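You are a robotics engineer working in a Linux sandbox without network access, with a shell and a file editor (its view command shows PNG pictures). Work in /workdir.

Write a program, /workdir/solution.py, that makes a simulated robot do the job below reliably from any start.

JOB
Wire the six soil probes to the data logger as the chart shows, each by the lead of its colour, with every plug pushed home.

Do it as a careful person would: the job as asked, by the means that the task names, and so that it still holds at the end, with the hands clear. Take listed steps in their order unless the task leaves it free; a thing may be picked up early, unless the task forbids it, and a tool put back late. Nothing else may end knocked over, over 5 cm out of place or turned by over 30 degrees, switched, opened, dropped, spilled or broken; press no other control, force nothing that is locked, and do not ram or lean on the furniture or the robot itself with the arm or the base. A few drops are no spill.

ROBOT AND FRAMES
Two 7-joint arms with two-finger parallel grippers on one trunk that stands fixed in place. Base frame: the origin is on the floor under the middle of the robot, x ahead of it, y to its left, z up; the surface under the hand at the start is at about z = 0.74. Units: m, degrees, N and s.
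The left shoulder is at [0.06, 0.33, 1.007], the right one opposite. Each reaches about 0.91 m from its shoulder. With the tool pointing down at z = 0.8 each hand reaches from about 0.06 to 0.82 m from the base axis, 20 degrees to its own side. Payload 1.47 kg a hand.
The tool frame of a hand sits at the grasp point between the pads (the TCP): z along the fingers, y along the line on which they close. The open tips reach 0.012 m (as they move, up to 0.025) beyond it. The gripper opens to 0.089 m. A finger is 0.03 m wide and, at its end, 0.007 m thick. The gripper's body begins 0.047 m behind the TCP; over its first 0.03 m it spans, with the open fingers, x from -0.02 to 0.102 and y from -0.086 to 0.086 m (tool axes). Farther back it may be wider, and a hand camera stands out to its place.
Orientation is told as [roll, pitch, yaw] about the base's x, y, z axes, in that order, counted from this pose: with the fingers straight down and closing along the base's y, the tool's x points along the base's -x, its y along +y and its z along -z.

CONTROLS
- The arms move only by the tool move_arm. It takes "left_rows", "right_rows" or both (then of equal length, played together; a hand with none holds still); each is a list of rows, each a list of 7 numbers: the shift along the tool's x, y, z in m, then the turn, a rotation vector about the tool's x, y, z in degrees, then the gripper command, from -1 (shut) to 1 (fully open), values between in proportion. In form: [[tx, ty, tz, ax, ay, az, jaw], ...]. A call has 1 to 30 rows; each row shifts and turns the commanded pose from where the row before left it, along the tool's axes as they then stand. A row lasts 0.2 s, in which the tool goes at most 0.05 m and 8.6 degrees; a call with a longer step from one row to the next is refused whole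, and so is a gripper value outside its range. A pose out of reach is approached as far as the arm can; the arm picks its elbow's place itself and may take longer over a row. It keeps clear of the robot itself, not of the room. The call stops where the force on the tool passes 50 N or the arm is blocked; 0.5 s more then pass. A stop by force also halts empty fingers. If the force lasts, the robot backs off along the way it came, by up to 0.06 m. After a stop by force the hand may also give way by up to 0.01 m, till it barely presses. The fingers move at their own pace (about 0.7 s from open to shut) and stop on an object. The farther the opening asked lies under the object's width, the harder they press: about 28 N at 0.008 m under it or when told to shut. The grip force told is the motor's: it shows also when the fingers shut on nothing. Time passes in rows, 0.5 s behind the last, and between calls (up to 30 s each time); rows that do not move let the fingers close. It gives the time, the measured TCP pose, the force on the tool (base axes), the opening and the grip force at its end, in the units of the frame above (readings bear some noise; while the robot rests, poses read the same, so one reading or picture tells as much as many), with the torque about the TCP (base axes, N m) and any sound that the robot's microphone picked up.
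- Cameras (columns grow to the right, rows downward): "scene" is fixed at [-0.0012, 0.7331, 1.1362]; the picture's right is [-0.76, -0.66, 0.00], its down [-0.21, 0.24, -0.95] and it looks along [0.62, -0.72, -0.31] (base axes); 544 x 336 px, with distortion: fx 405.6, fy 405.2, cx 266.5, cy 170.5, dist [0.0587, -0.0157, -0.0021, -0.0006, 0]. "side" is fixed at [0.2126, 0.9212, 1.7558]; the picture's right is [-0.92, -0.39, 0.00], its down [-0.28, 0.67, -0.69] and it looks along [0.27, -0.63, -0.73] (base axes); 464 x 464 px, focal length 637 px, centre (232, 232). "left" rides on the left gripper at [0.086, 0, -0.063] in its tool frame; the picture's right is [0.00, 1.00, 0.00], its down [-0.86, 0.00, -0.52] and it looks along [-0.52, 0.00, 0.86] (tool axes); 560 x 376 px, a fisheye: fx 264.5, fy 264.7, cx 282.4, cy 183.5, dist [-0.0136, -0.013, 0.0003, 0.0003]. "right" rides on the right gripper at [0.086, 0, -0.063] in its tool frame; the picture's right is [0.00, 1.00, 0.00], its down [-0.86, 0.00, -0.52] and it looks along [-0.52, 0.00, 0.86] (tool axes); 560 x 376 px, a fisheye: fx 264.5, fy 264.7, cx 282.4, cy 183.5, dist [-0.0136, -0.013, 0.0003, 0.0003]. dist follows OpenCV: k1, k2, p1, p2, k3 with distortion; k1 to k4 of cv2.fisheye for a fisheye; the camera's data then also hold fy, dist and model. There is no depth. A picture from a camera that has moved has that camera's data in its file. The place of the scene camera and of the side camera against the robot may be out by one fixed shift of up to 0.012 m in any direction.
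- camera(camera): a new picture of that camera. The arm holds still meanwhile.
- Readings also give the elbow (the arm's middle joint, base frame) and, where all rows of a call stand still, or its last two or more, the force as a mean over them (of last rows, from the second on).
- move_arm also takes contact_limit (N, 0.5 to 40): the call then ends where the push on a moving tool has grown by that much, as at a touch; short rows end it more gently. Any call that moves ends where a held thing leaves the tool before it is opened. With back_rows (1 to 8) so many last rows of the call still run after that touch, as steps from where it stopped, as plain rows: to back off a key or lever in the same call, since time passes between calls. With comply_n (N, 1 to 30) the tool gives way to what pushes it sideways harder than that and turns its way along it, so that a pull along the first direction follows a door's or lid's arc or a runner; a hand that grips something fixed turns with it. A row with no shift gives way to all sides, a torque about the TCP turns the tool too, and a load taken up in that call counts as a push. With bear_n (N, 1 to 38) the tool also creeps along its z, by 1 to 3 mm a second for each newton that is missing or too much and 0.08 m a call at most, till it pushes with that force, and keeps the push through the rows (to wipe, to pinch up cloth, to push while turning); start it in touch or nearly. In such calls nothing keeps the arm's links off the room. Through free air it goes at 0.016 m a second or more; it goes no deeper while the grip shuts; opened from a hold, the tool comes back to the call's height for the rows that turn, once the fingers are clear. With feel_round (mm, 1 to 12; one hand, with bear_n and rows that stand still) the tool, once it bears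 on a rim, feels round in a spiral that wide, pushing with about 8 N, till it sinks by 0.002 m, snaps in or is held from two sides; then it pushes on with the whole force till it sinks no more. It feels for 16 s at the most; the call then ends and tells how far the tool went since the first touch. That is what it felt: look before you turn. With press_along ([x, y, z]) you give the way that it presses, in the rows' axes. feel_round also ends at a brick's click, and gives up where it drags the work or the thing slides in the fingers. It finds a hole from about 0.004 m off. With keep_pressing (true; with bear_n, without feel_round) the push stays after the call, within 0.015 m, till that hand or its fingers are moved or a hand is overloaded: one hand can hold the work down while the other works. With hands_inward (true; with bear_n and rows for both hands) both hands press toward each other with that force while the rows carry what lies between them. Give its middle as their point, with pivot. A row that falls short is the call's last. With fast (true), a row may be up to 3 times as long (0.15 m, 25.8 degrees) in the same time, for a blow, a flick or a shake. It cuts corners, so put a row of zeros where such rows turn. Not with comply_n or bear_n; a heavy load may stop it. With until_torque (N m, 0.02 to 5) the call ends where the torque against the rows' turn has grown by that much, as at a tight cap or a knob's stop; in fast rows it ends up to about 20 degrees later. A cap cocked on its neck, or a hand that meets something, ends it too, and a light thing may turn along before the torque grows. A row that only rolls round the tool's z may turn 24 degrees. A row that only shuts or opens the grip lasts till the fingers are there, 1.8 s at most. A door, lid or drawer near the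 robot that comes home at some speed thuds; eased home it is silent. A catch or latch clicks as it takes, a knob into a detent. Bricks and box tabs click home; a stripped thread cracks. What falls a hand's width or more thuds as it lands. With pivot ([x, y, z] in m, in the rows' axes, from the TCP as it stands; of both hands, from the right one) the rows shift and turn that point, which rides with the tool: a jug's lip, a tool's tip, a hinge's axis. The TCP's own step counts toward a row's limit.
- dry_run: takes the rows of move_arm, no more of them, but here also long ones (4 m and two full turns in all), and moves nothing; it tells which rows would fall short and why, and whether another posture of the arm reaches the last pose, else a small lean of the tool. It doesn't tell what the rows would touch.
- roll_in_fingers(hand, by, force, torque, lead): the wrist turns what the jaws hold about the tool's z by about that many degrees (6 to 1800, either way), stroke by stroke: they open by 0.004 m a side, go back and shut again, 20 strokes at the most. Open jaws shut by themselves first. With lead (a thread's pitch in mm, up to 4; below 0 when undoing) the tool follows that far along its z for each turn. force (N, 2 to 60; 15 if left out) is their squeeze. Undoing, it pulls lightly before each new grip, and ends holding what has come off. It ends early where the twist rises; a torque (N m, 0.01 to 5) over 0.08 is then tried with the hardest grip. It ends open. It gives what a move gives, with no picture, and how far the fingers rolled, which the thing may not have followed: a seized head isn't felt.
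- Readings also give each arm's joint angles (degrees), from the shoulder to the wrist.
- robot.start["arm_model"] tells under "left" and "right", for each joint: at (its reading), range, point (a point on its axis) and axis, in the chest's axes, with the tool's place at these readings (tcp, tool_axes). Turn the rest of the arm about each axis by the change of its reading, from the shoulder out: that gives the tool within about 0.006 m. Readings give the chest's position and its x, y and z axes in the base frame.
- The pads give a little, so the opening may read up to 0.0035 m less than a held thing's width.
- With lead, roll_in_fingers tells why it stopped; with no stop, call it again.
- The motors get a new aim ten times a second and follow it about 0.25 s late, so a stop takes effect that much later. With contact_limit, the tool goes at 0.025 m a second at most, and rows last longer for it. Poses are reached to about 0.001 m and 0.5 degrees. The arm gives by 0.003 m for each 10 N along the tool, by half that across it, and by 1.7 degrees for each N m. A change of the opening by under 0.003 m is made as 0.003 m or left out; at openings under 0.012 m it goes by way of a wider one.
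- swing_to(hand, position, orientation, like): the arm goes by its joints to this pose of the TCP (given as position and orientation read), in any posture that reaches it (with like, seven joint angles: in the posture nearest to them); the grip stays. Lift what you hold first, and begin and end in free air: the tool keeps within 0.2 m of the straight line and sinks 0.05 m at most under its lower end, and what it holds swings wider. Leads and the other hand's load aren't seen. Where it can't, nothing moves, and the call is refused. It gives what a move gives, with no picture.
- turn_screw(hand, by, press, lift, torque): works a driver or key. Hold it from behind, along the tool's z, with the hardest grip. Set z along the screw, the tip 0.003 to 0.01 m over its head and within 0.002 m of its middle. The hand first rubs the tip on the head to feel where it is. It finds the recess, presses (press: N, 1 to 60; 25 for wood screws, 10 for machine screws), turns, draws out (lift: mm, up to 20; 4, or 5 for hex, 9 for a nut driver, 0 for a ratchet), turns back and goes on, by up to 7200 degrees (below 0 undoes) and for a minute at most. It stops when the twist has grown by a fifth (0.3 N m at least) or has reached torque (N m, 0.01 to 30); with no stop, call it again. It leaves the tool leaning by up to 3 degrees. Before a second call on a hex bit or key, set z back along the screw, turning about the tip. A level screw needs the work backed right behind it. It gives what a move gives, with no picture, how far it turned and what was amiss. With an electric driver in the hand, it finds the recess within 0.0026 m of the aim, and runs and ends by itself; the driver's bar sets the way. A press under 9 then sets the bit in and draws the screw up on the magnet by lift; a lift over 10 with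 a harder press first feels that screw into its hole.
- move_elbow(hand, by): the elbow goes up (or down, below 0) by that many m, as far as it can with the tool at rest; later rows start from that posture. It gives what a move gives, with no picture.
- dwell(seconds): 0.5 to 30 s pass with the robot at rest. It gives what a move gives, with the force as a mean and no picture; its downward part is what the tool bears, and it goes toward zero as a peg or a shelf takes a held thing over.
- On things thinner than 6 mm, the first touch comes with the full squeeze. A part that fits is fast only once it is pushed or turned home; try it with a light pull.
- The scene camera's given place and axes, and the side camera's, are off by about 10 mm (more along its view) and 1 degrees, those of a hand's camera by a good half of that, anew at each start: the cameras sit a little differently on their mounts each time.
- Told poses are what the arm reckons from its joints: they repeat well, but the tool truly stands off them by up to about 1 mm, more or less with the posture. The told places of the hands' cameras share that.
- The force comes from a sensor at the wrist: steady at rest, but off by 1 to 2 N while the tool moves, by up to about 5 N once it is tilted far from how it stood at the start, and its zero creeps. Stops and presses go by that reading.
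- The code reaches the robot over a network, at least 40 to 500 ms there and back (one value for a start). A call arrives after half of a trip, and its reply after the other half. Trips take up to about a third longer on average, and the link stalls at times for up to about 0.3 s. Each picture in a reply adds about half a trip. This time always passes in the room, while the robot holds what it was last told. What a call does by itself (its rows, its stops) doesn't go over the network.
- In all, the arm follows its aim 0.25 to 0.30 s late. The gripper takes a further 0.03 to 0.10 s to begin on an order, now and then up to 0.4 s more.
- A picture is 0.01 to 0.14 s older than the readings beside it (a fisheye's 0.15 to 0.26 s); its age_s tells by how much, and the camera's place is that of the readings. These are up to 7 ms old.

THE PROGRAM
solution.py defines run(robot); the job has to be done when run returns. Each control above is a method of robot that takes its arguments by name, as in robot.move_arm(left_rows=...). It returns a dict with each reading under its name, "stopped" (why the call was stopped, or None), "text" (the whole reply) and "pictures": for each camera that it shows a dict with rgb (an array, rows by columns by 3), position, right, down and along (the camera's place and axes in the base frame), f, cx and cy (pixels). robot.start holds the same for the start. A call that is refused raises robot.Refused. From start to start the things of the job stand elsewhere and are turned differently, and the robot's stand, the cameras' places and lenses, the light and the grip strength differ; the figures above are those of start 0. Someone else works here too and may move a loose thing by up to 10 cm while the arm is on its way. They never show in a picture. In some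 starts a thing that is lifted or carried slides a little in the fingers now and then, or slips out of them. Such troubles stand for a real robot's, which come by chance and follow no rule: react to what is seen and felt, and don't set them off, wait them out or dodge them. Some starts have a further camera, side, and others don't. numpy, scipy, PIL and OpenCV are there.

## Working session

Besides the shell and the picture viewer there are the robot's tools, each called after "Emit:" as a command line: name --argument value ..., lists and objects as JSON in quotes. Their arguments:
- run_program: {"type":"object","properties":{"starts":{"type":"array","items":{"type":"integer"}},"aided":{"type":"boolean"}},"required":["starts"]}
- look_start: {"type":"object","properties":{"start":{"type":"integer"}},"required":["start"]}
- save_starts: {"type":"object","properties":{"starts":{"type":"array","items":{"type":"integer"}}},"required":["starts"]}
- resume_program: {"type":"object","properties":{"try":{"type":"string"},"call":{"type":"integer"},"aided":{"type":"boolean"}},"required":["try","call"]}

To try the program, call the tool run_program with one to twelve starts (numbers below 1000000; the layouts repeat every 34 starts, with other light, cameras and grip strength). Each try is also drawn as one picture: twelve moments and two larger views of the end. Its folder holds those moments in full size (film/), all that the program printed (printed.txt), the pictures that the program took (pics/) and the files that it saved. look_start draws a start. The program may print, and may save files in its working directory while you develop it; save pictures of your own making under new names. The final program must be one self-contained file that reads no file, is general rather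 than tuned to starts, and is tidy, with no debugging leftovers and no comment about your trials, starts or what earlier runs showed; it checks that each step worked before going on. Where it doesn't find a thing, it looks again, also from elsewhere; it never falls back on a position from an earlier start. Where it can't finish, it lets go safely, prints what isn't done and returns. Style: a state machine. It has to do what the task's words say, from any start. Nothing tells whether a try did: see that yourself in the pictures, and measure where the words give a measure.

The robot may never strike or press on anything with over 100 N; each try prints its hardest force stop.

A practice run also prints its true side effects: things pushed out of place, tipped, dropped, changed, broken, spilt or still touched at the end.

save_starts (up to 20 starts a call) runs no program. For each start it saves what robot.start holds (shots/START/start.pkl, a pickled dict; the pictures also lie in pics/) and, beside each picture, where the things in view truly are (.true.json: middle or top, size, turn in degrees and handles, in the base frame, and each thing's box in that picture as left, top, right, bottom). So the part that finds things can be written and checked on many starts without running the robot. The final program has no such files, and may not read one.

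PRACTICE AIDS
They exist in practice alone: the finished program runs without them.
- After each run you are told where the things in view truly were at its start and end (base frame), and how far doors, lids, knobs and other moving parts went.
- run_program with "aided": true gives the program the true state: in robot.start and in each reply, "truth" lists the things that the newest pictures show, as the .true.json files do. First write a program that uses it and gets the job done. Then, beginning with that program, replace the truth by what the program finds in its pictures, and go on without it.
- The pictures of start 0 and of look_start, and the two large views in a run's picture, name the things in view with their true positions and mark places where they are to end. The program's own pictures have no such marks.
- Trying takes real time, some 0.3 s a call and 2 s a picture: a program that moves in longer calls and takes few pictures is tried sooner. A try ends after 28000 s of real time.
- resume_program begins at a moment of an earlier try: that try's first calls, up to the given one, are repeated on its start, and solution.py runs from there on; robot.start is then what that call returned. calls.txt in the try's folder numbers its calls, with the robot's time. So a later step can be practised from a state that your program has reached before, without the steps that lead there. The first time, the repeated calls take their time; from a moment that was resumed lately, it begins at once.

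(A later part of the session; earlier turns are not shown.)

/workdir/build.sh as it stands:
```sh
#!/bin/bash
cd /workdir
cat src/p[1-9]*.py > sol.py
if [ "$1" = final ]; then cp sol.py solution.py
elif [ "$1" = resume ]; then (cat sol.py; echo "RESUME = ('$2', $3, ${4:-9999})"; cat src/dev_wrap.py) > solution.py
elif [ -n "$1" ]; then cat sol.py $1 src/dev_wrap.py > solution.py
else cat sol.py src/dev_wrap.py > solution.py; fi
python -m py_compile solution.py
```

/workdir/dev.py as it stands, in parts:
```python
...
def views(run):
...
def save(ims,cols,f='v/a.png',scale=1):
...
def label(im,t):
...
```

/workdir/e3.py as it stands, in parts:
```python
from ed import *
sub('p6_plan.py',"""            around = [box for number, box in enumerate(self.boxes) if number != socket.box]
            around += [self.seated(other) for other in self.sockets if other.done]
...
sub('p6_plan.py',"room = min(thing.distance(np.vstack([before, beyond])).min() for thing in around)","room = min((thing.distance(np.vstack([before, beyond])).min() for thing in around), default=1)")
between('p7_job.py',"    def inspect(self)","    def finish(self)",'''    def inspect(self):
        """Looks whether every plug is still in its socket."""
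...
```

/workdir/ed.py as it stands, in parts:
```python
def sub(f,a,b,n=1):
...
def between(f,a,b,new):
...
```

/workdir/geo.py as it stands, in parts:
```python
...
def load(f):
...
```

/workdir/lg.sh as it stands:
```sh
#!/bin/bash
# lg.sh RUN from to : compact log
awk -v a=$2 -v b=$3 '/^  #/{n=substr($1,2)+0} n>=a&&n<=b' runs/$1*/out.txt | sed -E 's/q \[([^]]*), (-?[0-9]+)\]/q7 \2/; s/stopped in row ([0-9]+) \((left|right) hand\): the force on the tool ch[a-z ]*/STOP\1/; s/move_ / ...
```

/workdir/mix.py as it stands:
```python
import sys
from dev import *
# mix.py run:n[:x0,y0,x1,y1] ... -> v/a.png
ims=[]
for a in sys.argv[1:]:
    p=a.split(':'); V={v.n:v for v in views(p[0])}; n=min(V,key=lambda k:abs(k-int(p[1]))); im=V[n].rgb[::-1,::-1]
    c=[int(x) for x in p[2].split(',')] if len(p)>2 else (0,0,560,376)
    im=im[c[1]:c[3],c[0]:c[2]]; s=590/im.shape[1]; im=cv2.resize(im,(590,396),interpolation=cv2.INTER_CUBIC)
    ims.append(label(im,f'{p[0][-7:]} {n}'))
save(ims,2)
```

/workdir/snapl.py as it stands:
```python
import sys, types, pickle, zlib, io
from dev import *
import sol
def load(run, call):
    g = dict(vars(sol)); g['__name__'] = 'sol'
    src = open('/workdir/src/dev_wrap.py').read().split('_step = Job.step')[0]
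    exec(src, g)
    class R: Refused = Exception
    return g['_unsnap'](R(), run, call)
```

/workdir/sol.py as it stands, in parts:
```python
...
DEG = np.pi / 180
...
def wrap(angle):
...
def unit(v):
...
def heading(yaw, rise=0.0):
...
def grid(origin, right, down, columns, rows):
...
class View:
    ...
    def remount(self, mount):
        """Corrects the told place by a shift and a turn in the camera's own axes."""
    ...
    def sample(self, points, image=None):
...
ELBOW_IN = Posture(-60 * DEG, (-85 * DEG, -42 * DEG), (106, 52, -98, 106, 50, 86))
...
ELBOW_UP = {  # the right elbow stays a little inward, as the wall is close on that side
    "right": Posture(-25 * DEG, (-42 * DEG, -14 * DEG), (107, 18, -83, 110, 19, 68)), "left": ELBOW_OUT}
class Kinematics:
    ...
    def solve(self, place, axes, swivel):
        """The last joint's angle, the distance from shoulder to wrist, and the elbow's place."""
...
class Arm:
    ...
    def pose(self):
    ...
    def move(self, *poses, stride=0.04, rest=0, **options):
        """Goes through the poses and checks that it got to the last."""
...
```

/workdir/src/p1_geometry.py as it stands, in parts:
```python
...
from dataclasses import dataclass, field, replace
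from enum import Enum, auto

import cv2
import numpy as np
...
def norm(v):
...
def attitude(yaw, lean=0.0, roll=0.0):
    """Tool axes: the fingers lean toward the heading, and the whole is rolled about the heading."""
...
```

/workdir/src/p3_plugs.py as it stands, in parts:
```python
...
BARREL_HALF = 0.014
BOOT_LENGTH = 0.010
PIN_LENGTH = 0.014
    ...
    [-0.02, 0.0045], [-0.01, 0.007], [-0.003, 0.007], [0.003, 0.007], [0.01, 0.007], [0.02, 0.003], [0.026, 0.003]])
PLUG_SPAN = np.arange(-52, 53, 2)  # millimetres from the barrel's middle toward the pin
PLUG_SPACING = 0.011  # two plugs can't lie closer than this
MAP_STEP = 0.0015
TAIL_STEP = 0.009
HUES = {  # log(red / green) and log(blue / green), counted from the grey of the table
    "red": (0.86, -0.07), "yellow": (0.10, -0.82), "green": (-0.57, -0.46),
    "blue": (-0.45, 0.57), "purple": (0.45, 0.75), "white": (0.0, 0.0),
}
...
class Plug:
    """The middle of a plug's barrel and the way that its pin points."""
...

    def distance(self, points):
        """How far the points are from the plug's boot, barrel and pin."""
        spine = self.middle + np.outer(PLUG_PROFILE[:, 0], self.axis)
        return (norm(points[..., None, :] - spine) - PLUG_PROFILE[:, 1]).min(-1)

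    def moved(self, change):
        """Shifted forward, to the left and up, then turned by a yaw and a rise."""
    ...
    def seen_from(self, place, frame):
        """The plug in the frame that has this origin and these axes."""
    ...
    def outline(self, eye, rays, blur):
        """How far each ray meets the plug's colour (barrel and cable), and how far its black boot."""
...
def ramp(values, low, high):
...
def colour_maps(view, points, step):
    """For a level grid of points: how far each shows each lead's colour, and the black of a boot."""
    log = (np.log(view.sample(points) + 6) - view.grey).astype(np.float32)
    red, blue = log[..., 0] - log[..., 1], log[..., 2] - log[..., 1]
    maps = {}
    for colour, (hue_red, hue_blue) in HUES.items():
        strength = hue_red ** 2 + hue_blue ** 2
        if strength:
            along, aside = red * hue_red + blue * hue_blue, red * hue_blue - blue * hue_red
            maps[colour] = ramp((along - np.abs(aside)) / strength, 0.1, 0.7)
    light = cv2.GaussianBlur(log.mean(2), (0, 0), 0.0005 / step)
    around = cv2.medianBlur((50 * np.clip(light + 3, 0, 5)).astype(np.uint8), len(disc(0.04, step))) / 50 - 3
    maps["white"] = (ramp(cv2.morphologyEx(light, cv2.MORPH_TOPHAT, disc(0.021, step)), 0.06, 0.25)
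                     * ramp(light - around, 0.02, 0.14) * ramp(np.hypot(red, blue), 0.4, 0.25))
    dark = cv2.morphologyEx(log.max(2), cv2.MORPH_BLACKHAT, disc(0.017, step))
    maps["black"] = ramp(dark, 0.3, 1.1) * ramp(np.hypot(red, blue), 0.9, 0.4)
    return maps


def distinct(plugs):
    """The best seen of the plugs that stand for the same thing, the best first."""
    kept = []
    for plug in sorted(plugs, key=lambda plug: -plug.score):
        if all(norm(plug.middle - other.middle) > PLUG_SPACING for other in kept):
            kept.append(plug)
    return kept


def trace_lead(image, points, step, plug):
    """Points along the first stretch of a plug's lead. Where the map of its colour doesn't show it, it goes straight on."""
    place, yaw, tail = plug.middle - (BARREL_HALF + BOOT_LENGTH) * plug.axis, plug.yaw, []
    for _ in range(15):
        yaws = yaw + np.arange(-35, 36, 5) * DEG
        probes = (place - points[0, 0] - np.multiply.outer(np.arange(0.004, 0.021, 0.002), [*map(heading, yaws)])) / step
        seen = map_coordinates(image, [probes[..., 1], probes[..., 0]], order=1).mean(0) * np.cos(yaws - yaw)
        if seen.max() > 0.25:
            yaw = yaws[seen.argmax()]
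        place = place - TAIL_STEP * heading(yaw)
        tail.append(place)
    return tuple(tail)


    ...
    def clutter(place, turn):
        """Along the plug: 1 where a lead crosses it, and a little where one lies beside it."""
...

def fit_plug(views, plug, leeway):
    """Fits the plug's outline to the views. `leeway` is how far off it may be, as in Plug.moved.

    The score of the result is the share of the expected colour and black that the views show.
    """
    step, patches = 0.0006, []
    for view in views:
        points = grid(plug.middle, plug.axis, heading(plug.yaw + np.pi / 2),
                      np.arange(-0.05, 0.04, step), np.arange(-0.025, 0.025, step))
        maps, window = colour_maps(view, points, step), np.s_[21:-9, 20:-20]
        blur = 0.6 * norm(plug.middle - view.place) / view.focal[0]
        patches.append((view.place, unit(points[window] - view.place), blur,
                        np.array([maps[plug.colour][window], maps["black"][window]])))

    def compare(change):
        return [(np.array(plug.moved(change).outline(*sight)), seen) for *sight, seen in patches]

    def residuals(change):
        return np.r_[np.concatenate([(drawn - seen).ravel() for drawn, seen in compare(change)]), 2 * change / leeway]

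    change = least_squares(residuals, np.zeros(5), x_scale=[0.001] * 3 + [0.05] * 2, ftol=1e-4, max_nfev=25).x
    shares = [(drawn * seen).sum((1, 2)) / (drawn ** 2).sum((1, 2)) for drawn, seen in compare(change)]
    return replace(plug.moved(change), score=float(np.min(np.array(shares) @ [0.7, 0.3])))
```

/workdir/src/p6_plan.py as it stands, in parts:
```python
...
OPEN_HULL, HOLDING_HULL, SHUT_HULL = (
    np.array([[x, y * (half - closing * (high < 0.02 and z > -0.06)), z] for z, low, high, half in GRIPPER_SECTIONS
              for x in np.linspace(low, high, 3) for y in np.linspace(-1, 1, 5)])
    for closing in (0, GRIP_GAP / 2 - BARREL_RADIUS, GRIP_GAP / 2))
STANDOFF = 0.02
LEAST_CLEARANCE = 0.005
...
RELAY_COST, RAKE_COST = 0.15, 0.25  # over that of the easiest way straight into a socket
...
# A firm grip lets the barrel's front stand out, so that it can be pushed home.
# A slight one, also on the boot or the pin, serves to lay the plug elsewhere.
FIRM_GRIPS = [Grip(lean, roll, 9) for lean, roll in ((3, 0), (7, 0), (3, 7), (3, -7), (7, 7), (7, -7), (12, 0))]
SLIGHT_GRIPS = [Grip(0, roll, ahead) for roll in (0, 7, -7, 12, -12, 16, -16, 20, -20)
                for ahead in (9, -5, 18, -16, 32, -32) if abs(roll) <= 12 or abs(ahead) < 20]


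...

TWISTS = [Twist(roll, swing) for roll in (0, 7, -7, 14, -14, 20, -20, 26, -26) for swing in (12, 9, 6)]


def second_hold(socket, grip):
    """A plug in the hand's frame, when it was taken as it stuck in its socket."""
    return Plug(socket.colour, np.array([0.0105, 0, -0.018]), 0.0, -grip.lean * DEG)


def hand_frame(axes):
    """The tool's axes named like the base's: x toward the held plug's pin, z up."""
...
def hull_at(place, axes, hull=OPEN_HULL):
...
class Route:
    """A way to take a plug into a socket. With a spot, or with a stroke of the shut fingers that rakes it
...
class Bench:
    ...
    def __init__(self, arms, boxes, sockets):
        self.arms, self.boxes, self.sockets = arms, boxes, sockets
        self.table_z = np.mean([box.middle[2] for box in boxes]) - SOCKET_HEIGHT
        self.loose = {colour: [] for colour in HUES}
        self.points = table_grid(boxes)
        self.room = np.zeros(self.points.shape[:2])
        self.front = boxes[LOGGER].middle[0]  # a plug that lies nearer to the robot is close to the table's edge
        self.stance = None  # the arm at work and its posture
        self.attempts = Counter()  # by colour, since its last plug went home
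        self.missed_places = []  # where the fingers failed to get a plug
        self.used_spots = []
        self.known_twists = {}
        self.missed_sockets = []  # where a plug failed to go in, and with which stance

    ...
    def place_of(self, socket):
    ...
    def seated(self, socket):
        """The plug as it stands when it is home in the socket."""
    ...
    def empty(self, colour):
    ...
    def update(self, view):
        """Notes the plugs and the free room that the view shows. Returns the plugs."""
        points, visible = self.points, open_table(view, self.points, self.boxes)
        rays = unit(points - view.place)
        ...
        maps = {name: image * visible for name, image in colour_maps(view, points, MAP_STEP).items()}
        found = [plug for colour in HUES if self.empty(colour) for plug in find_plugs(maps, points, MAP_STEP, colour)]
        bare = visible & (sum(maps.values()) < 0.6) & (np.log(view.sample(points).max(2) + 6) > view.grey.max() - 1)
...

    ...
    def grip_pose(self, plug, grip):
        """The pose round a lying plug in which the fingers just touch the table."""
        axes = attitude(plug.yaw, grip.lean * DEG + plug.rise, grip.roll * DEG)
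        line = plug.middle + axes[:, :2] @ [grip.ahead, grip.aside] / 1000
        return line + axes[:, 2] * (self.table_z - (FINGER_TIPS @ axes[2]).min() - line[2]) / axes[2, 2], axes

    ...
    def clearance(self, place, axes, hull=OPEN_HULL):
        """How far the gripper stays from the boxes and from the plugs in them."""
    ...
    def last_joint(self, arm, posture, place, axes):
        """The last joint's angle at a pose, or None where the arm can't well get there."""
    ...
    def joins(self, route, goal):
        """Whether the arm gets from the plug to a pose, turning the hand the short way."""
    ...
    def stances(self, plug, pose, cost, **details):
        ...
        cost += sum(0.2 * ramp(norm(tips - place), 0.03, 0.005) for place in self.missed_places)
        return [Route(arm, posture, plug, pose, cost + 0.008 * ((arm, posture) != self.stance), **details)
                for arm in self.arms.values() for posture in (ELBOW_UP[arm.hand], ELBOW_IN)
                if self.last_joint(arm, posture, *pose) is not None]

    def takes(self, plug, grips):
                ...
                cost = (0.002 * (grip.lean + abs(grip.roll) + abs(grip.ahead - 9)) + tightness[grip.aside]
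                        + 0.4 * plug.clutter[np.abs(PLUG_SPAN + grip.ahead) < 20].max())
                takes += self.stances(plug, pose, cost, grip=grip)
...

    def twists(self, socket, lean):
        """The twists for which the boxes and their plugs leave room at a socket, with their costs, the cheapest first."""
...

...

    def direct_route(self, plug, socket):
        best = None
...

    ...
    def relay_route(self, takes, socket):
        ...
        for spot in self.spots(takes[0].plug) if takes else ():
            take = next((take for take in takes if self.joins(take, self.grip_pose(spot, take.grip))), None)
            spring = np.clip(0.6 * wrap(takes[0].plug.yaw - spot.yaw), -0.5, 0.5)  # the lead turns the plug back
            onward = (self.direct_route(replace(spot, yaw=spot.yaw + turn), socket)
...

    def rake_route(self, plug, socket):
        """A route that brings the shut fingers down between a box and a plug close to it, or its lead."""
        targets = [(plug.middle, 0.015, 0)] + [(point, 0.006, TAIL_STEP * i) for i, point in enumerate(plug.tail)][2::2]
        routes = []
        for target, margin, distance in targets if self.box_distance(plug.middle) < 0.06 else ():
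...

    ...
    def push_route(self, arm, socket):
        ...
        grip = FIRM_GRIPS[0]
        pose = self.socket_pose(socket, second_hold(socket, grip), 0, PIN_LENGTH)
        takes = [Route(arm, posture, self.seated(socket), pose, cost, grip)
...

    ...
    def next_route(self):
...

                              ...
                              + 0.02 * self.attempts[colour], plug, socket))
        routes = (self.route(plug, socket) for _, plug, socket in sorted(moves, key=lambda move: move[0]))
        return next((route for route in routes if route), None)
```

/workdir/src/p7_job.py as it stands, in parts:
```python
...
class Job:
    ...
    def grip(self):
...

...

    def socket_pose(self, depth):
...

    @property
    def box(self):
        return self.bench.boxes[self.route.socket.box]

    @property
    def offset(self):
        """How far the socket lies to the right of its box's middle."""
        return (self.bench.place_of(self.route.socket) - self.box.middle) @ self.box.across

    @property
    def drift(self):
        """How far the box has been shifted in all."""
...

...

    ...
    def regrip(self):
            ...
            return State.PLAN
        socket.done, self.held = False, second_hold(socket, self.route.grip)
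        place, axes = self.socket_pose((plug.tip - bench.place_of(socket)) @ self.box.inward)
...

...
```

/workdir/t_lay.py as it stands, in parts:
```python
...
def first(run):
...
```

Emit:
resume_program --try "069_start24" --call 68

```text
start 24: the program ran to its end; ended at 198 s after 12 calls; force stops 0; side effects: none; picture: runs/072_start24/film.png
truly, at the start (base frame, m): probe lead middle [0.478, 0.267, 0.742]; probe plug middle [0.441, 0.11, 0.746], turned 163.0 degrees; probe plug middle [0.479, 0.106, 0.746], turned 4.0 degrees; probe lead middle [0.556, 0.275, 0.744]; probe plug middle [0.522, 0.116, 0.746], turned 176.0 degrees; probe plug middle [0.561, 0.116, 0.746], turned 177.0 degrees; probe lead middle [0.604, 0.309, 0.742]; probe plug middle [0.594, 0.15, 0.746], turned 1.0 degrees; probe plug middle [0.632, 0.15, 0.746], turned 171.0 degrees; probe lead middle [0.432, -0.247, 0.742]; probe plug middle [0.422, -0.087, 0.746], turned 4.0 degrees; probe plug middle [0.46, -0.089, 0.746], turned 169.0 degrees; probe lead middle [0.515, -0.192, 0.742]; probe plug middle [0.505, -0.031, 0.746], turned 4.0 degrees; probe plug middle [0.543, -0.034, 0.746], turned 169.0 degrees; probe lead middle [0.626, -0.13, 0.742]
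truly, at the end (base frame, m): probe lead middle [0.478, 0.267, 0.742]; probe plug middle [0.441, 0.11, 0.746], turned 163.0 degrees; probe plug middle [0.479, 0.106, 0.746], turned 4.0 degrees; probe lead middle [0.556, 0.275, 0.744]; probe plug middle [0.522, 0.116, 0.746], turned 176.0 degrees; probe plug middle [0.561, 0.116, 0.746], turned 177.0 degrees; probe lead middle [0.604, 0.309, 0.742]; probe plug middle [0.594, 0.15, 0.746], turned 1.0 degrees; probe plug middle [0.632, 0.15, 0.746], turned 171.0 degrees; probe lead middle [0.496, -0.173, 0.751]; probe plug middle [0.69, -0.151, 0.784], turned 72.0 degrees; probe plug middle [0.463, -0.074, 0.747], turned -161.0 degrees; probe lead middle [0.515, -0.192, 0.742]; probe plug middle [0.505, -0.031, 0.746], turned 4.0 degrees; probe plug middle [0.543, -0.034, 0.746], turned 169.0 degrees; probe lead middle [0.626, -0.13, 0.742]
 0 not done 81 calls 22 s
```

```bash
cd /workdir && grep -h "push\|snap\|moved\|seen" runs/072_start24/out.txt | cut -c1-100; ./lg.sh 069_start24 248 253 170; python mix.py 069_start24:65 069_start24:73 069_start24:80 069_start24:251
```

```text
  push 8.07834405553174 8.7630965572321 [-5.9154 -2.3363  1.7   ]
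  push 9.07834405553174 9.897542416683857 [-9.8367 -1.897   2.6   ]
  push 10.07834405553174 9.897542416683857 [-9.688 -1.73   2.3  ]
  push 11.07834405553174 10.43085640436718 [-11.0133  -1.2679   2.7   ]
  push 12.07834405553174 10.684532389831737 [-11.731   -2.0061   2.8   ]
  push 13.07834405553174 10.854354016391284 [-13.7478  -2.1856   3.4   ]
  push 14.07834405553174 11.331909527976807 [-13.7921  -1.9665   3.6   ]
  #76 move_ r 8 [0.6752, -0.1567, 0.8029] [26.5, -7.3, -17.6] q [66, 86, -89, 100, 113, 89, 161] F [
  push 15.07834405553174 15.015903712238794 [-13.0801  -2.7807   3.5   ]
  moved 0.00037231523236006393
  seen 2 0 None
  #248 r 5 [0.631 -0.1535 0.8302] [26.2 -6.2 -17.0] q7 157 F [0.2 0.2 -0.8] gap 0.0128 t 688.9 
  #249 r 14 [0.6615 -0.1541 0.8584] [26.2 -6.2 -16.9] q7 161 F [0.0 0.0 -0.9] gap 0.0128 t 692.5 
  #250 r 2 [0.6614 -0.1541 0.8585] [26.2 -6.2 -16.9] q7 161 F [0.1 0.1 -0.8] gap 0.0128 t 693.7 
 == AIM  (cpu 318)
  #251 camera right
  moved 0.0010630493285530456
 == FEEL  (cpu 318)
  #252 r 5 [0.6619 -0.1543 0.8113] [26.5 -6.4 -16.9] q7 157 F [-0.5 0.2 1.2] gap 0.0128 t 697.5 >> STOP3
FEEL: the right arm was stopped on its way
 == RECOVER  (cpu 318)
  #253 r 1 [0.6415 -0.1504 0.8038] [26.2 -6.2 -16.8] q7 156 F [0.0 -0.1 -0.1] gap 0.0128 t 699.2 
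 == PUT_DOWN  (cpu 319)
```

View /workdir/v/a.png

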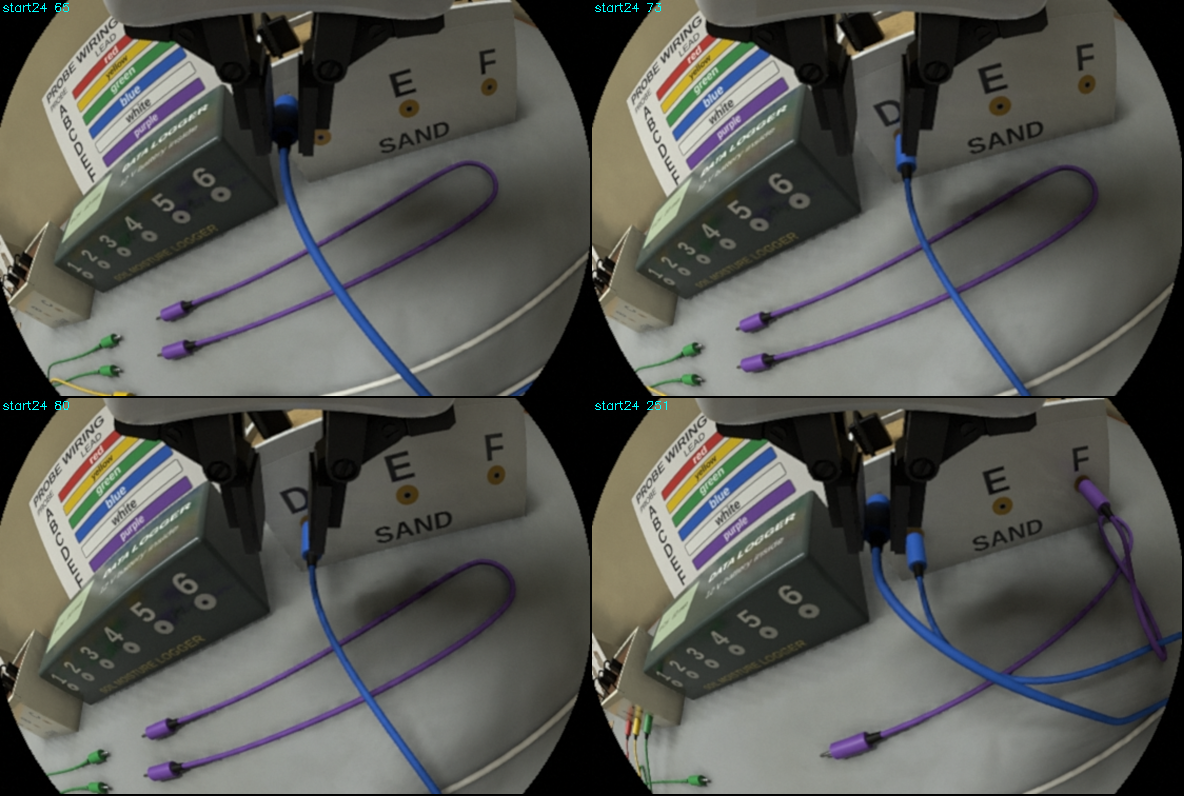

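```bash
cd /workdir
cat > e1.py <<'E'
from ed import *
f='p3_plugs.py'
sub(f,'''PLUG_SPAN = np.arange(-52, 53, 2)  # millimetres from the barrel's middle toward the pin''','''PLUG_SPAN = np.arange(-126, 53, 2)  # millimetres from the barrel's middle toward the pin''')
sub(f,'''    def distance(self, points):
        """How far the points are from the plug's boot''','''    def part(self, ahead):
        """The place and the yaw of the axis so far ahead of the barrel's middle. Behind the boot it follows the lead."""
        count = -(ahead + BARREL_HALF + BOOT_LENGTH) / TAIL_STEP - 1
        i = round(count)
        if not 0 < i < len(self.tail) - 1:
            return self.middle + ahead * self.axis, self.yaw
        way = (self.tail[i - 1] - self.tail[i + 1]) / 2
        return self.tail[i] + (i - count) * way, np.arctan2(way[1], way[0])

    def distance(self, points):
        """How far the points are from the plug's boot''')
between(f,'def trace_lead(','def fit_plug(','''def other_leads(maps, colour):
    """Where the maps clearly show a lead that is not of this colour."""
    leads = {**maps, "white": ramp(cv2.blur(maps["white"], (2, 2)), 0.6, 1)}
    return np.minimum(sum(leads[name] for name in HUES if name != colour), 1)


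def read_map(image, points, places):
    """A map's values at the places. The columns of its grid of points follow x, and the rows follow y."""
    cells = (places - points[0, 0]) / MAP_STEP
    return map_coordinates(image, [cells[..., 1], cells[..., 0]], order=1)


def trace_lead(image, points, plug):
    """Points along the first stretch of a plug's lead. Where the map of its colour doesn't show it, it goes straight on."""
    place, yaw, tail = plug.middle - (BARREL_HALF + BOOT_LENGTH) * plug.axis, plug.yaw, []
    for _ in range(16):
        yaws = yaw + np.arange(-35, 36, 5) * DEG
        probes = place - np.multiply.outer(np.arange(0.004, 0.021, 0.002), [*map(heading, yaws)])
        seen = read_map(image, points, probes).mean(0) * np.cos(yaws - yaw)
        if seen.max() > 0.25:
            yaw = yaws[seen.argmax()]
        place = place - TAIL_STEP * heading(yaw)
        tail.append(place)
    return tuple(tail)


def find_clutter(maps, points, plug):
    """Along the plug and its lead: 1 where a lead crosses, and a little where one lies beside or its own is lost."""
    places, yaws = zip(*map(plug.part, PLUG_SPAN / 1000))
    lefts = np.array([heading(yaw + np.pi / 2) for yaw in yaws])
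    others, every = other_leads(maps, plug.colour), other_leads(maps, None)

    def seen(image, asides):
        return ramp(read_map(image, points, places + np.multiply.outer(asides, lefts) / 1000), 0.4, 0.8)

    left, right = (seen(every, [side * 11, side * 12]).max(0) for side in (1, -1))
    crossing = np.max([np.minimum(np.roll(left, k), np.roll(right, -k)) for k in range(-6, 7)], 0)
    lost = (PLUG_SPAN < -40) * (1 - seen(2 * maps[plug.colour], [-2, 0, 2]).max(0))
    beside = np.vstack([seen(others, np.arange(-18, 19, 2)), seen(every, [-18, -16, -14, 14, 16, 18]), lost])
    return np.max([crossing, ramp(seen(others, [-2, 0, 2]).mean(0), 0.3, 0.9), 0.2 * beside.max(0)], 0)


def find_plugs(maps, points, colour):
    """The plugs of a colour in the maps of the table. Other leads may lie over them."""
    own = maps[colour]
    covered = np.maximum(own, 0.6 * other_leads(maps, colour))
    rows, columns = np.nonzero(cv2.GaussianBlur(own, (0, 0), 0.003 / MAP_STEP) > 0.52)
    yaws = np.arange(0, 2 * np.pi, 10 * DEG)

    def share(image, along, aside):
        """For each place and yaw: a map's mean over these millimetres along and beside the plug."""
        offsets = np.multiply.outer(np.exp(1j * yaws), np.add.outer(along, 1j * np.array(aside))) / (1000 * MAP_STEP)
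        spots = np.round(np.add.outer(columns + 1j * rows, offsets))
        return image[np.clip(spots.imag.astype(int), 0, points.shape[0] - 1),
                     np.clip(spots.real.astype(int), 0, points.shape[1] - 1)].mean((-2, -1))

    barrel = share(covered, np.linspace(-12, 12, 7), [-4, 0, 4])
    spill = (share(own, np.linspace(-12, 12, 5), [-11, 11]) + share(own, [-21, 21], [-5, 5])) / 2
    boot = 0.4 + 0.5 * ramp(share(maps["black"], [-22, -20, -18], [-1.5, 1.5]), 0.1, 0.7)
    scores = barrel * (1 - spill) * (boot + 0.1 * share(own, [-29, -33], [0]))
    plugs = distinct([Plug(colour, points[rows[i], columns[i]], wrap(yaws[k]), 0.0, scores[i, k])
                      for i, k in enumerate(scores.argmax(1)) if scores[i, k] > 0.5])
    for plug in plugs:
        plug.tail = trace_lead(own, points, plug)
        plug.clutter = find_clutter(maps, points, plug)
    return plugs


''')
sub(f,'''    The score of the result is the share of the expected colour and black that the views show.
''','''    The score of the result is the share of the expected colour and black that the views show,
    where no other lead hides them.
''')
sub(f,'''        patches.append((view.place, unit(points[window] - view.place), blur,
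                        np.array([maps[plug.colour][window], maps["black"][window]])))

    def compare(change):
        return [(np.array(plug.moved(change).outline(*sight)), seen) for *sight, seen in patches]
''','''        clear = 1 - 0.7 * other_leads(maps, plug.colour)[window]
        patches.append((view.place, unit(points[window] - view.place), blur, clear,
                        clear * np.array([maps[plug.colour][window], maps["black"][window]])))

    def compare(change):
        return [(clear * np.array(plug.moved(change).outline(*sight)), seen) for *sight, clear, seen in patches]
''')
sub('p6_plan.py','find_plugs(maps, points, MAP_STEP, colour)','find_plugs(maps, points, colour)')
E
cat ed.py; python e1.py && ./build.sh && cat > t_det.py <<'E'
from t_lay import *
import importlib.util
# detection on given views: t_det.py run n,n colour
run=sys.argv[1]; V={v.n:v for v in views(run)}; ims=[]
snaps=sorted(int(os.path.basename(f)[:-4]) for f in glob.glob(f'runs/{run}/snap/*.pkl'))
for n in map(int,sys.argv[2].split(',')):
    job,_=snapl.load(run,max(k for k in snaps if k<n)); b=job.bench; v=V[n]; a=job.arms[v.hand]; v.remount(a.mount); v.grey=a.grey
    b.loose={c:[] for c in HUES}
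    for p in b.update(v):
        q=fit_plug([v],p,np.array([0.01, 0.01, 0.0005, 0.3, 0.02]))
        print(n,p.colour,p.middle[:2],round(p.yaw/DEG),'%.2f'%p.score,'fit',q.middle,round(q.yaw/DEG),round(q.rise/DEG),'%.2f'%q.score,''.join(' .+#'[int(c>0.08)+int(c>0.3)+int(c>0.7)] for c in p.clutter[::2]))
E
python t_det.py 069_start7 613,615,619,626; python t_det.py 069_start17 384,734; python t_det.py 069_start13 506
```

```text
def sub(f,a,b,n=1):
    f='/workdir/src/'+f.replace('src/',''); s=open(f).read(); assert s.count(a)==n,(f,a,s.count(a)); open(f,'w').write(s.replace(a,b))
def between(f,a,b,new):
    f='/workdir/src/'+f.replace('src/',''); s=open(f).read(); assert s.count(a)==1,(f,a,s.count(a)); i=s.index(a); j=s.index(b,i+1) if b else len(s); open(f,'w').write(s[:i]+new+s[j:])
613 purple [ 0.5504 -0.186 ] 70 0.68 fit [ 0.5487 -0.1855  0.7461] 75 0 0.86 ...                  ................+.#+..#.
615 purple [ 0.5519 -0.1845] 60 0.52 fit [ 0.5487 -0.1852  0.746 ] 75 0 0.83 ....              ........   ...........#....
619 purple [ 0.5474 -0.1815] 70 0.57 fit [ 0.5487 -0.1852  0.746 ] 76 0 0.66 .             ..................... . +.     
626 purple [ 0.5489 -0.186 ] 70 0.74 fit [ 0.5487 -0.1868  0.746 ] 79 1 0.74 ....................##........     ..##..    
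384 green [0.571  0.1506] 90 0.62 fit [0.572  0.1443 0.7452] 95 0 0.74 ......................   ...                 
384 blue [ 0.49   -0.0489] 100 1.00 fit [ 0.4901 -0.0494  0.7453] 98 0 1.00   ... .............   .......                
384 white [ 0.508  -0.0714] 100 0.85 fit [ 0.5084 -0.0755  0.7453] 98 0 1.03 ................................####.......  
384 white [ 0.523  -0.0804] 100 0.84 fit [ 0.5229 -0.081   0.7452] 99 0 0.94 .......    ... .............   .......       
384 white [ 0.385  -0.0969] -40 0.60 fit [ 0.3842 -0.097   0.7452] -36 1 0.60 ......................      .  . .#....      
734 yellow [0.529  0.0726] -80 0.79 fit [0.5299 0.0724 0.7452] -81 1 0.85 ..++..                    ...## ...  ..      
734 purple [ 0.6025 -0.0759] 10 0.69 fit [ 0.6011 -0.0774  0.7451] 6 -1 0.77 ..........  ........#######.....#+....       
734 white [ 0.568  -0.0864] 80 0.63 fit [ 0.5656 -0.0852  0.7453] 82 0 0.79           ...+.##.....+#+.......#+###........
506 yellow [0.6171 0.2819] 30 1.00 fit [0.6179 0.2828 0.7459] 32 0 1.02 .....        ..........#######+.+####...++.  
506 yellow [0.5841 0.2639] -150 0.63 fit [0.5861 0.2605 0.7458] -142 0 0.76 .............+....####..###+###+..........   
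```

```bash
cd /workdir && cat > t_fp.py <<'E'
from t_lay import *
# all LOOK views of runs: show detections with score < 0.75 as patches
ims=[]; tot=0
for run in sys.argv[1:]:
    V=views(run); snaps=sorted(int(os.path.basename(f)[:-4]) for f in glob.glob(f'runs/{run}/snap/*.pkl'))
    txt=open(f'runs/{run}/out.txt').read(); import re
    ns=[int(a) for a in re.findall(r'#(\d+) camera \w+\n == (?:GRIP|RAKE)',txt)][:16]
    for v in V:
        if v.n not in ns: continue
        job,_=snapl.load(run,max(k for k in snaps if k<v.n)); b=job.bench; a=job.arms[v.hand]; v.remount(a.mount); v.grey=a.grey
        b.loose={c:[] for c in HUES}
        for p in b.update(v):
            tot+=1
            if p.score<0.66:
                q=fit_plug([v],p,np.array([0.01, 0.01, 0.0005, 0.3, 0.02]))
                im=v.sample(grid(p.middle,p.axis,heading(p.yaw-np.pi/2),np.arange(-0.05,0.04,0.0008),np.arange(-0.025,0.025,0.0008)))
                ims.append(label(np.clip(im*1.4,0,255),f'{p.colour[0]} {p.score:.2f} {q.score:.2f}'))
print(tot,len(ims)); save(ims[:130],10)
E
python t_fp.py 069_start7 069_start17 069_start13 069_start19 069_start21 069_start4
```

```text
679 230
```

View /workdir/v/a.png

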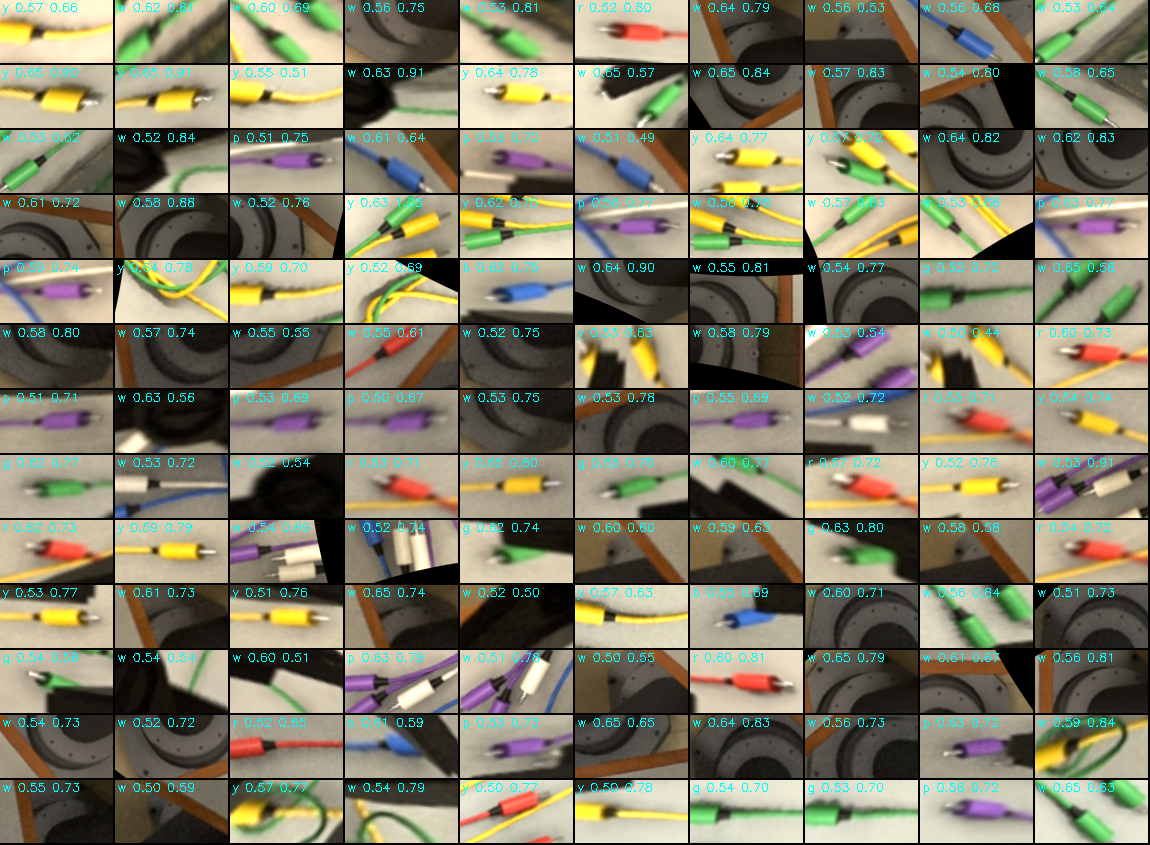

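```bash
cd /workdir && cat > e2.py <<'E'
from ed import *
f='p3_plugs.py'
sub(f,'''                     * ramp(light - around, 0.02, 0.14) * ramp(np.hypot(red, blue), 0.4, 0.25))''',
'''                     * ramp(light - around, 0.02, 0.14) * ramp(light, -0.7, -0.45) * ramp(np.hypot(red, blue), 0.4, 0.25))''')
sub(f,'''    def part(self, ahead):''','''    @property
    def boot(self):
        return self.middle - self.axis * (BARREL_HALF + BOOT_LENGTH / 2)

    def part(self, ahead):''')
sub(f,'''        if all(norm(plug.middle - other.middle) > PLUG_SPACING for other in kept):''',
'''        if all(norm(plug.middle - other.middle) > PLUG_SPACING and norm(plug.boot - other.boot) > 0.007 for other in kept):''')
f='p6_plan.py'
sub(f,'''        found = [plug for colour in HUES if self.empty(colour) for plug in find_plugs(maps, points, colour)]
''','''        found = [plug for plug in distinct([plug for colour in HUES for plug in find_plugs(maps, points, colour)])
                 if self.empty(plug.colour)]
''')
sub(f,'''    @property
    def gaps(self):
        """Between what the gripper reads when it has this part of the plug, and nothing else."""
        return (0.005, 0.0105) if self.ahead > 25 else (0.002, 0.0042) if self.ahead < -25 else (0.009, 0.0138)
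''','''    @property
    def on_lead(self):
        return self.ahead > 40

    @property
    def gaps(self):
        """Between what the gripper reads when it has this part of the plug, and nothing else."""
        if self.on_lead or self.ahead < -25:
            return 0.002, 0.0045
        return (0.005, 0.0105) if self.ahead > 25 else (0.009, 0.0138)
''')
sub(f,'''# A slight one, also on the boot or the pin, serves''','''# A slight one, also on the boot, the pin or the lead, serves''')
sub(f,'''                for ahead in (9, -5, 18, -16, 32, -32) if abs(roll) <= 12 or abs(ahead) < 20]
''','''                for ahead in (9, -5, 18, -16, 32, -32, 51, 69, 87, 105) if abs(roll) <= 12 or abs(ahead) < 20]
''')
sub(f,'''        axes = attitude(plug.yaw, grip.lean * DEG + plug.rise, grip.roll * DEG)
        line = plug.middle + axes[:, :2] @ [grip.ahead, grip.aside] / 1000
''','''        part, yaw = plug.part(-grip.ahead / 1000)
        axes = attitude(yaw, grip.lean * DEG + plug.rise * (grip.lean > 0), grip.roll * DEG)
        line = part + axes[:, 1] * grip.aside / 1000
''')
sub(f,'''        return [Route(arm, posture, plug, pose, cost + 0.008 * ((arm, posture) != self.stance), **details)
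                for arm in self.arms.values() for posture in (ELBOW_UP[arm.hand], ELBOW_IN)
                if self.last_joint(arm, posture, *pose) is not None]
''','''        return [Route(*stance, plug, pose, cost + 0.008 * (stance != self.stance), **details)
                for stance in self.all_stances if self.last_joint(*stance, *pose) is not None]
''')
sub(f,'''        self.stance = None  # the arm at work and its posture
''','''        self.all_stances = [(arm, posture) for arm in arms.values() for posture in (ELBOW_UP[arm.hand], ELBOW_IN)]
        self.stance = None  # the arm at work and its posture
''')
sub(f,'''                        + 0.4 * plug.clutter[np.abs(PLUG_SPAN + grip.ahead) < 20].max())''',
'''                        + (1.5 if grip.on_lead else 0.4) * plug.clutter[np.abs(PLUG_SPAN + grip.ahead) < 20].max())''')
between(f,'    def twists(self, socket, lean):','    def direct_route(','''    def strain(self, arm, posture, socket, held, twist):
        """A cost for how near the arm gets to its limits as it twists the plug home. None if it passes them."""
        home, *swung = (self.socket_pose(socket, held, twist.roll + side * twist.swing, PIN_LENGTH + 0.006)
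                        for side in (0, 1, -1))
        if self.last_joint(arm, posture, *home) is None:
            return None
        angle, stretch = np.abs([arm.model.solve(*pose, posture.swivel)[:2] for pose in swung]).max(0)
        if stretch > 0.638 or angle > 170 * DEG:
            return None
        return max(0, angle / DEG - 150) / 1000 + max(0, stretch - 0.62)

    def twists(self, socket):
        """The twists for which the boxes and their plugs leave room at a socket, as (cost, lean, twist).

        The cheapest comes first, and costs nothing. A small swing takes more force, which tells most at a box's ends.
        """
        key, box, options = (socket.box, socket.number), self.boxes[socket.box], []
        if key in self.known_twists:
            return self.known_twists[key]
        offset = norm(self.place_of(socket) - box.middle)
        around = [thing for thing in self.boxes + [self.seated(other) for other in self.sockets
                                                   if other.done and other is not socket]
                  if thing is not box and thing.distance(self.place_of(socket)) < 0.12]
        for lean, twist in product({grip.lean for grip in FIRM_GRIPS}, TWISTS):
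            rolls = twist.roll - twist.swing, twist.roll + twist.swing
            before, home, beyond = (
                np.vstack([hull_at(*self.socket_pose(socket, first_hold(socket, lean), roll, depth), HOLDING_HULL)
                           for roll in rolls]) for depth in (-STANDOFF, PIN_LENGTH, PIN_LENGTH + 0.004))
            room = min((thing.distance(np.vstack([before, beyond])).min() for thing in around), default=1)
            if room > 0.002 and box.distance(home).min() > LEAST_CLEARANCE:
                cost = (0.002 * abs(twist.roll) + (0.01 + 0.15 * offset) * (12 - twist.swing) + 8 * max(0, 0.012 - room)
                        + 0.02 * max(0, abs(twist.roll) + twist.swing - WIDEST_ROLL[box.kind]))
                options.append((cost, lean, twist))
        options.sort(key=lambda option: option[0])
        options = list(dropwhile(lambda option: all(
            self.strain(*stance, socket, first_hold(socket, option[1]), option[2]) is None
            for stance in self.all_stances), options))
        self.known_twists[key] = [(cost - options[0][0], lean, twist) for cost, lean, twist in options]
        return self.known_twists[key]

    def into_socket(self, take, socket):
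        """The take as a route to the socket, if the arm gets there with room to twist the plug. Else None."""
        held = take.plug.seen_from(take.pose[0], hand_frame(take.pose[1]))
        for cost, _, twist in [option for option in self.twists(socket) if option[1] == take.grip.lean][:9]:
            strain = self.strain(take.arm, take.posture, socket, held, twist)
            if strain is not None and self.joins(take, self.socket_pose(socket, held, twist.roll, PIN_LENGTH)):
                cost += strain + 0.06 * self.missed_sockets.count((socket, take.arm, take.posture))
                return replace(take, socket=socket, twist=twist, cost=take.cost + cost)
        return None

''')
sub(f,'''def second_hold(socket, grip):
    """A plug in the hand's frame, when it was taken as it stuck in its socket."""
    return Plug(socket.colour, np.array([0.0105, 0, -0.018]), 0.0, -grip.lean * DEG)
''','''WIDEST_ROLL = {"logger": 32, "planter": 26}


def first_hold(socket, lean):
    """A plug in the hand's frame, when it was taken from the table."""
    return Plug(socket.colour, np.array([0.009, 0, -0.0225]), 0.0, -lean * DEG)


def second_hold(socket, lean):
    """A plug in the hand's frame, when it was taken as it stuck in its socket."""
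    return Plug(socket.colour, np.array([0.0105, 0, -0.018]), 0.0, -lean * DEG)
''')
sub(f,'''for swing in (12, 9, 6)]


WIDEST''','''for swing in (12, 9, 6)]
WIDEST''')
sub(f,'second_hold(socket, grip), 0, PIN_LENGTH)','second_hold(socket, grip.lean), 0, PIN_LENGTH)')
sub('p7_job.py','second_hold(socket, self.route.grip)','second_hold(socket, self.route.grip.lean)')
sub('p1_geometry.py','from enum import Enum, auto\n','from enum import Enum, auto\nfrom itertools import dropwhile, product\n')
sub(f,'''            take = next((take for take in takes if self.joins(take, self.grip_pose(spot, take.grip))), None)
''','''            poses = ((take, self.grip_pose(spot, take.grip)) for take in takes)
            take = next((take for take, pose in poses if self.joins(take, pose) and self.clearance(*pose) > 0.01), None)
''')
sub(f,'''        targets = [(plug.middle, 0.015, 0)] + [(point, 0.006, TAIL_STEP * i) for i, point in enumerate(plug.tail)][2::2]
''','''        targets = [(plug.middle, 0.015, 0)] + [(plug.tail[i], 0.006, TAIL_STEP * i) for i in range(2, len(plug.tail), 2)]
''')
sub(f,'''        routes = (self.route(plug, socket) for _, plug, socket in sorted(moves, key=lambda move: move[0]))
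        return next((route for route in routes if route), None)
''','''        best, best_rank = None, np.inf
        for rank, plug, socket in sorted(moves, key=lambda move: move[0]):
            route = self.route(plug, socket) if rank < best_rank else None
            if route and rank + max(0, route.cost - RAKE_COST) < best_rank:
                best, best_rank = route, rank + max(0, route.cost - RAKE_COST)
        return best
''')
E
python e2.py && ./build.sh && cat > t_tw.py <<'E'
from t_lay import *
seen=set()
for run in sorted((os.path.basename(r) for r in glob.glob('runs/069*')+glob.glob('runs/064*')+glob.glob('runs/062*')),key=lambda r:int(r.split('start')[1])):
    if run[4:] in seen: continue
    seen.add(run[4:]); b=first(run).bench; b.all_stances=[(arm, posture) for arm in b.arms.values() for posture in (ELBOW_UP[arm.hand], ELBOW_IN)]; b.known_twists={}
    out=[]; t=time.time()
    for s in b.sockets:
        if s.box==1 and 0<s.number<5 or s.box!=1 and s.number==1: continue
        o=[]
        for st in b.all_stances:
            f=next(((c,l,tw) for c,l,tw in b.twists(s) if b.strain(*st,s,first_hold(s,l),tw) is not None),None)
            if f and f[0]<0.15: o.append(f"{st[0].hand[0]}{'i' if st[1] is ELBOW_IN else 'u'}{f[2].roll}"+(f"/{f[2].swing}" if f[2].swing<12 else ''))
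        out.append(f'{s.box}.{s.number}:'+','.join(o))
    print(run[9:],' '.join(sorted(out)),'%.1f'%(time.time()-t))
E
python t_tw.py
```

```text
1 0.0:lu7,li0 0.2:ru0,lu-7,li-14 1.0:ru-7,ri-20,lu0,li-14 1.5:ru20,ri0,lu-7,li0 2.0:ru0,ri0 2.2:ru0,ri0 0.7
3 0.0:lu14,li0 0.2:lu0,li0 1.0:ru7/9,lu0,li-7 1.5:ru-20,ri7,lu-14 2.0:ru14,ri0 2.2:ru0,ri0 0.5
4 0.0:lu14,li0 0.2:lu7,li0 1.0:ru20/9,lu20,li14 1.5:ru-7,lu-7,li-20 2.0:ru14/9,ri7,lu0,li7 2.2:ru7,ri0 0.5
5 0.0:lu14,li0 0.2:lu7,li0 1.0:ru0/9,lu20 1.5:ru20,ri7,lu-7 2.0:ru14/9,ri7 2.2:ru7,ri0 0.5
6 0.0:lu14,li0 0.2:lu0,li-7 1.0:ru0,lu0,li-7 1.5:ru20,ri7,lu0 2.0:ru14,ri7 2.2:ru7,ri0 0.5
7 0.0:lu7,li0 0.2:lu0,li-14 1.0:ru7/9,lu0,li-7 1.5:ru-20,ri7,lu-7 2.0:ru14/6,ri7 2.2:ru7,ri0 0.5
8 0.0:lu7,li0 0.2:lu0,li-14/9 1.0:ru0/9,lu14,li-20 1.5:ru-26,ri-7/6,lu-26/9 2.0:ru14,ri0 2.2:ru0,ri0 0.6
10 0.0:lu14/9,li0 0.2:lu7,li0 1.0:ru7,lu20,li0 1.5:ru-14,ri20,lu0 2.0:ru14/6,ri7,lu0 2.2:ru7,ri0 0.5
11 0.0:lu7,li0 0.2:lu0/9,li-14 1.0:ru7/9,lu0,li0 1.5:ru-20,lu-14 2.0:ru14/9,ri0,lu-7 2.2:ru7,ri0 0.5
12 0.0:lu7,li0 0.2:lu0,li-7 1.0:ru7/9,lu0,li-7 1.5:ru-20,ri14,lu-14 2.0:ru14/6,ri7 2.2:ru7,ri0 0.6
13 0.0:lu7,li0 0.2:lu0,li-7 1.0:lu7,li0 1.5:ru-7,lu0,li-20/9 2.0:ri14/9,lu-7/6 2.2:ru14,ri0 0.8
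17 0.0:lu14,li0 0.2:li-14 1.0:lu0,li-7 1.5:ru-20,ri14,lu0 2.0:ru26/6,ri20/6 2.2:ru14/6,ri7 0.8
18 0.0:lu7,li0 0.2:lu-14,li-14 1.0:ru0,lu0,li-14 1.5:ru-20/9,ri0,lu-7 2.0:ru-14/9,ri14,lu0 2.2:ru14,ri0 0.8
19 0.0:lu14,li0 0.2:lu0,li0 1.0:ru0,lu0,li-7 1.5:ru20,ri7,lu-7 2.0:ru14,ri0 2.2:ru0,ri0 0.8
21 0.0:lu14,li0 0.2:ru14,lu7,li0 1.0:lu20 1.5:ru-20,lu-14/9,li-26/6 2.0:ru14/9,ri7,lu0,li7 2.2:ru7,ri0 0.5
22 0.0:lu-14,li0 0.2:lu14,li0 1.0:ru14/9,lu14,li7 1.5:ru-20,lu-20,li-26 2.0:ru14/9,ri0,lu0,li7 2.2:ru7,ri0 0.4
23 0.0:lu14,li0 0.2:lu0/9,li-7 1.0:lu0,li0 1.5:ru-20,lu-14 2.0:ru-20,ri14,lu-7 2.2:ru14,ri0 0.6
24 0.0:lu-14/9,li0 0.2:lu14,li0 1.0:lu14,li7/6 1.5:ru-14,ri20,lu-7 2.0:ru-7,ri20/6 2.2:ru14/9,ri7 0.8
25 0.0:lu7,li0 0.2:ru7/6,lu0,li-7 1.0:lu20/9 1.5:ru-20,ri14,lu-7 2.0:ru20/9,ri14,lu-14/9 2.2:ru14,ri0 0.8
29 0.0:lu-14,li0 0.2:lu-20/9,li-7 1.0:ru20/9,lu7,li0 1.5:ru-7,ri-20,lu0,li-14 2.0:ru0/6,lu7 2.2:ru-14/9,ri7 0.8
36 0.0:lu14,li0 0.2:lu7,li0 1.0:ru7/9,lu7,li0 1.5:ru-14,ri20,lu0 2.0:ru14/6,ri7 2.2:ru7,ri0 0.6
```

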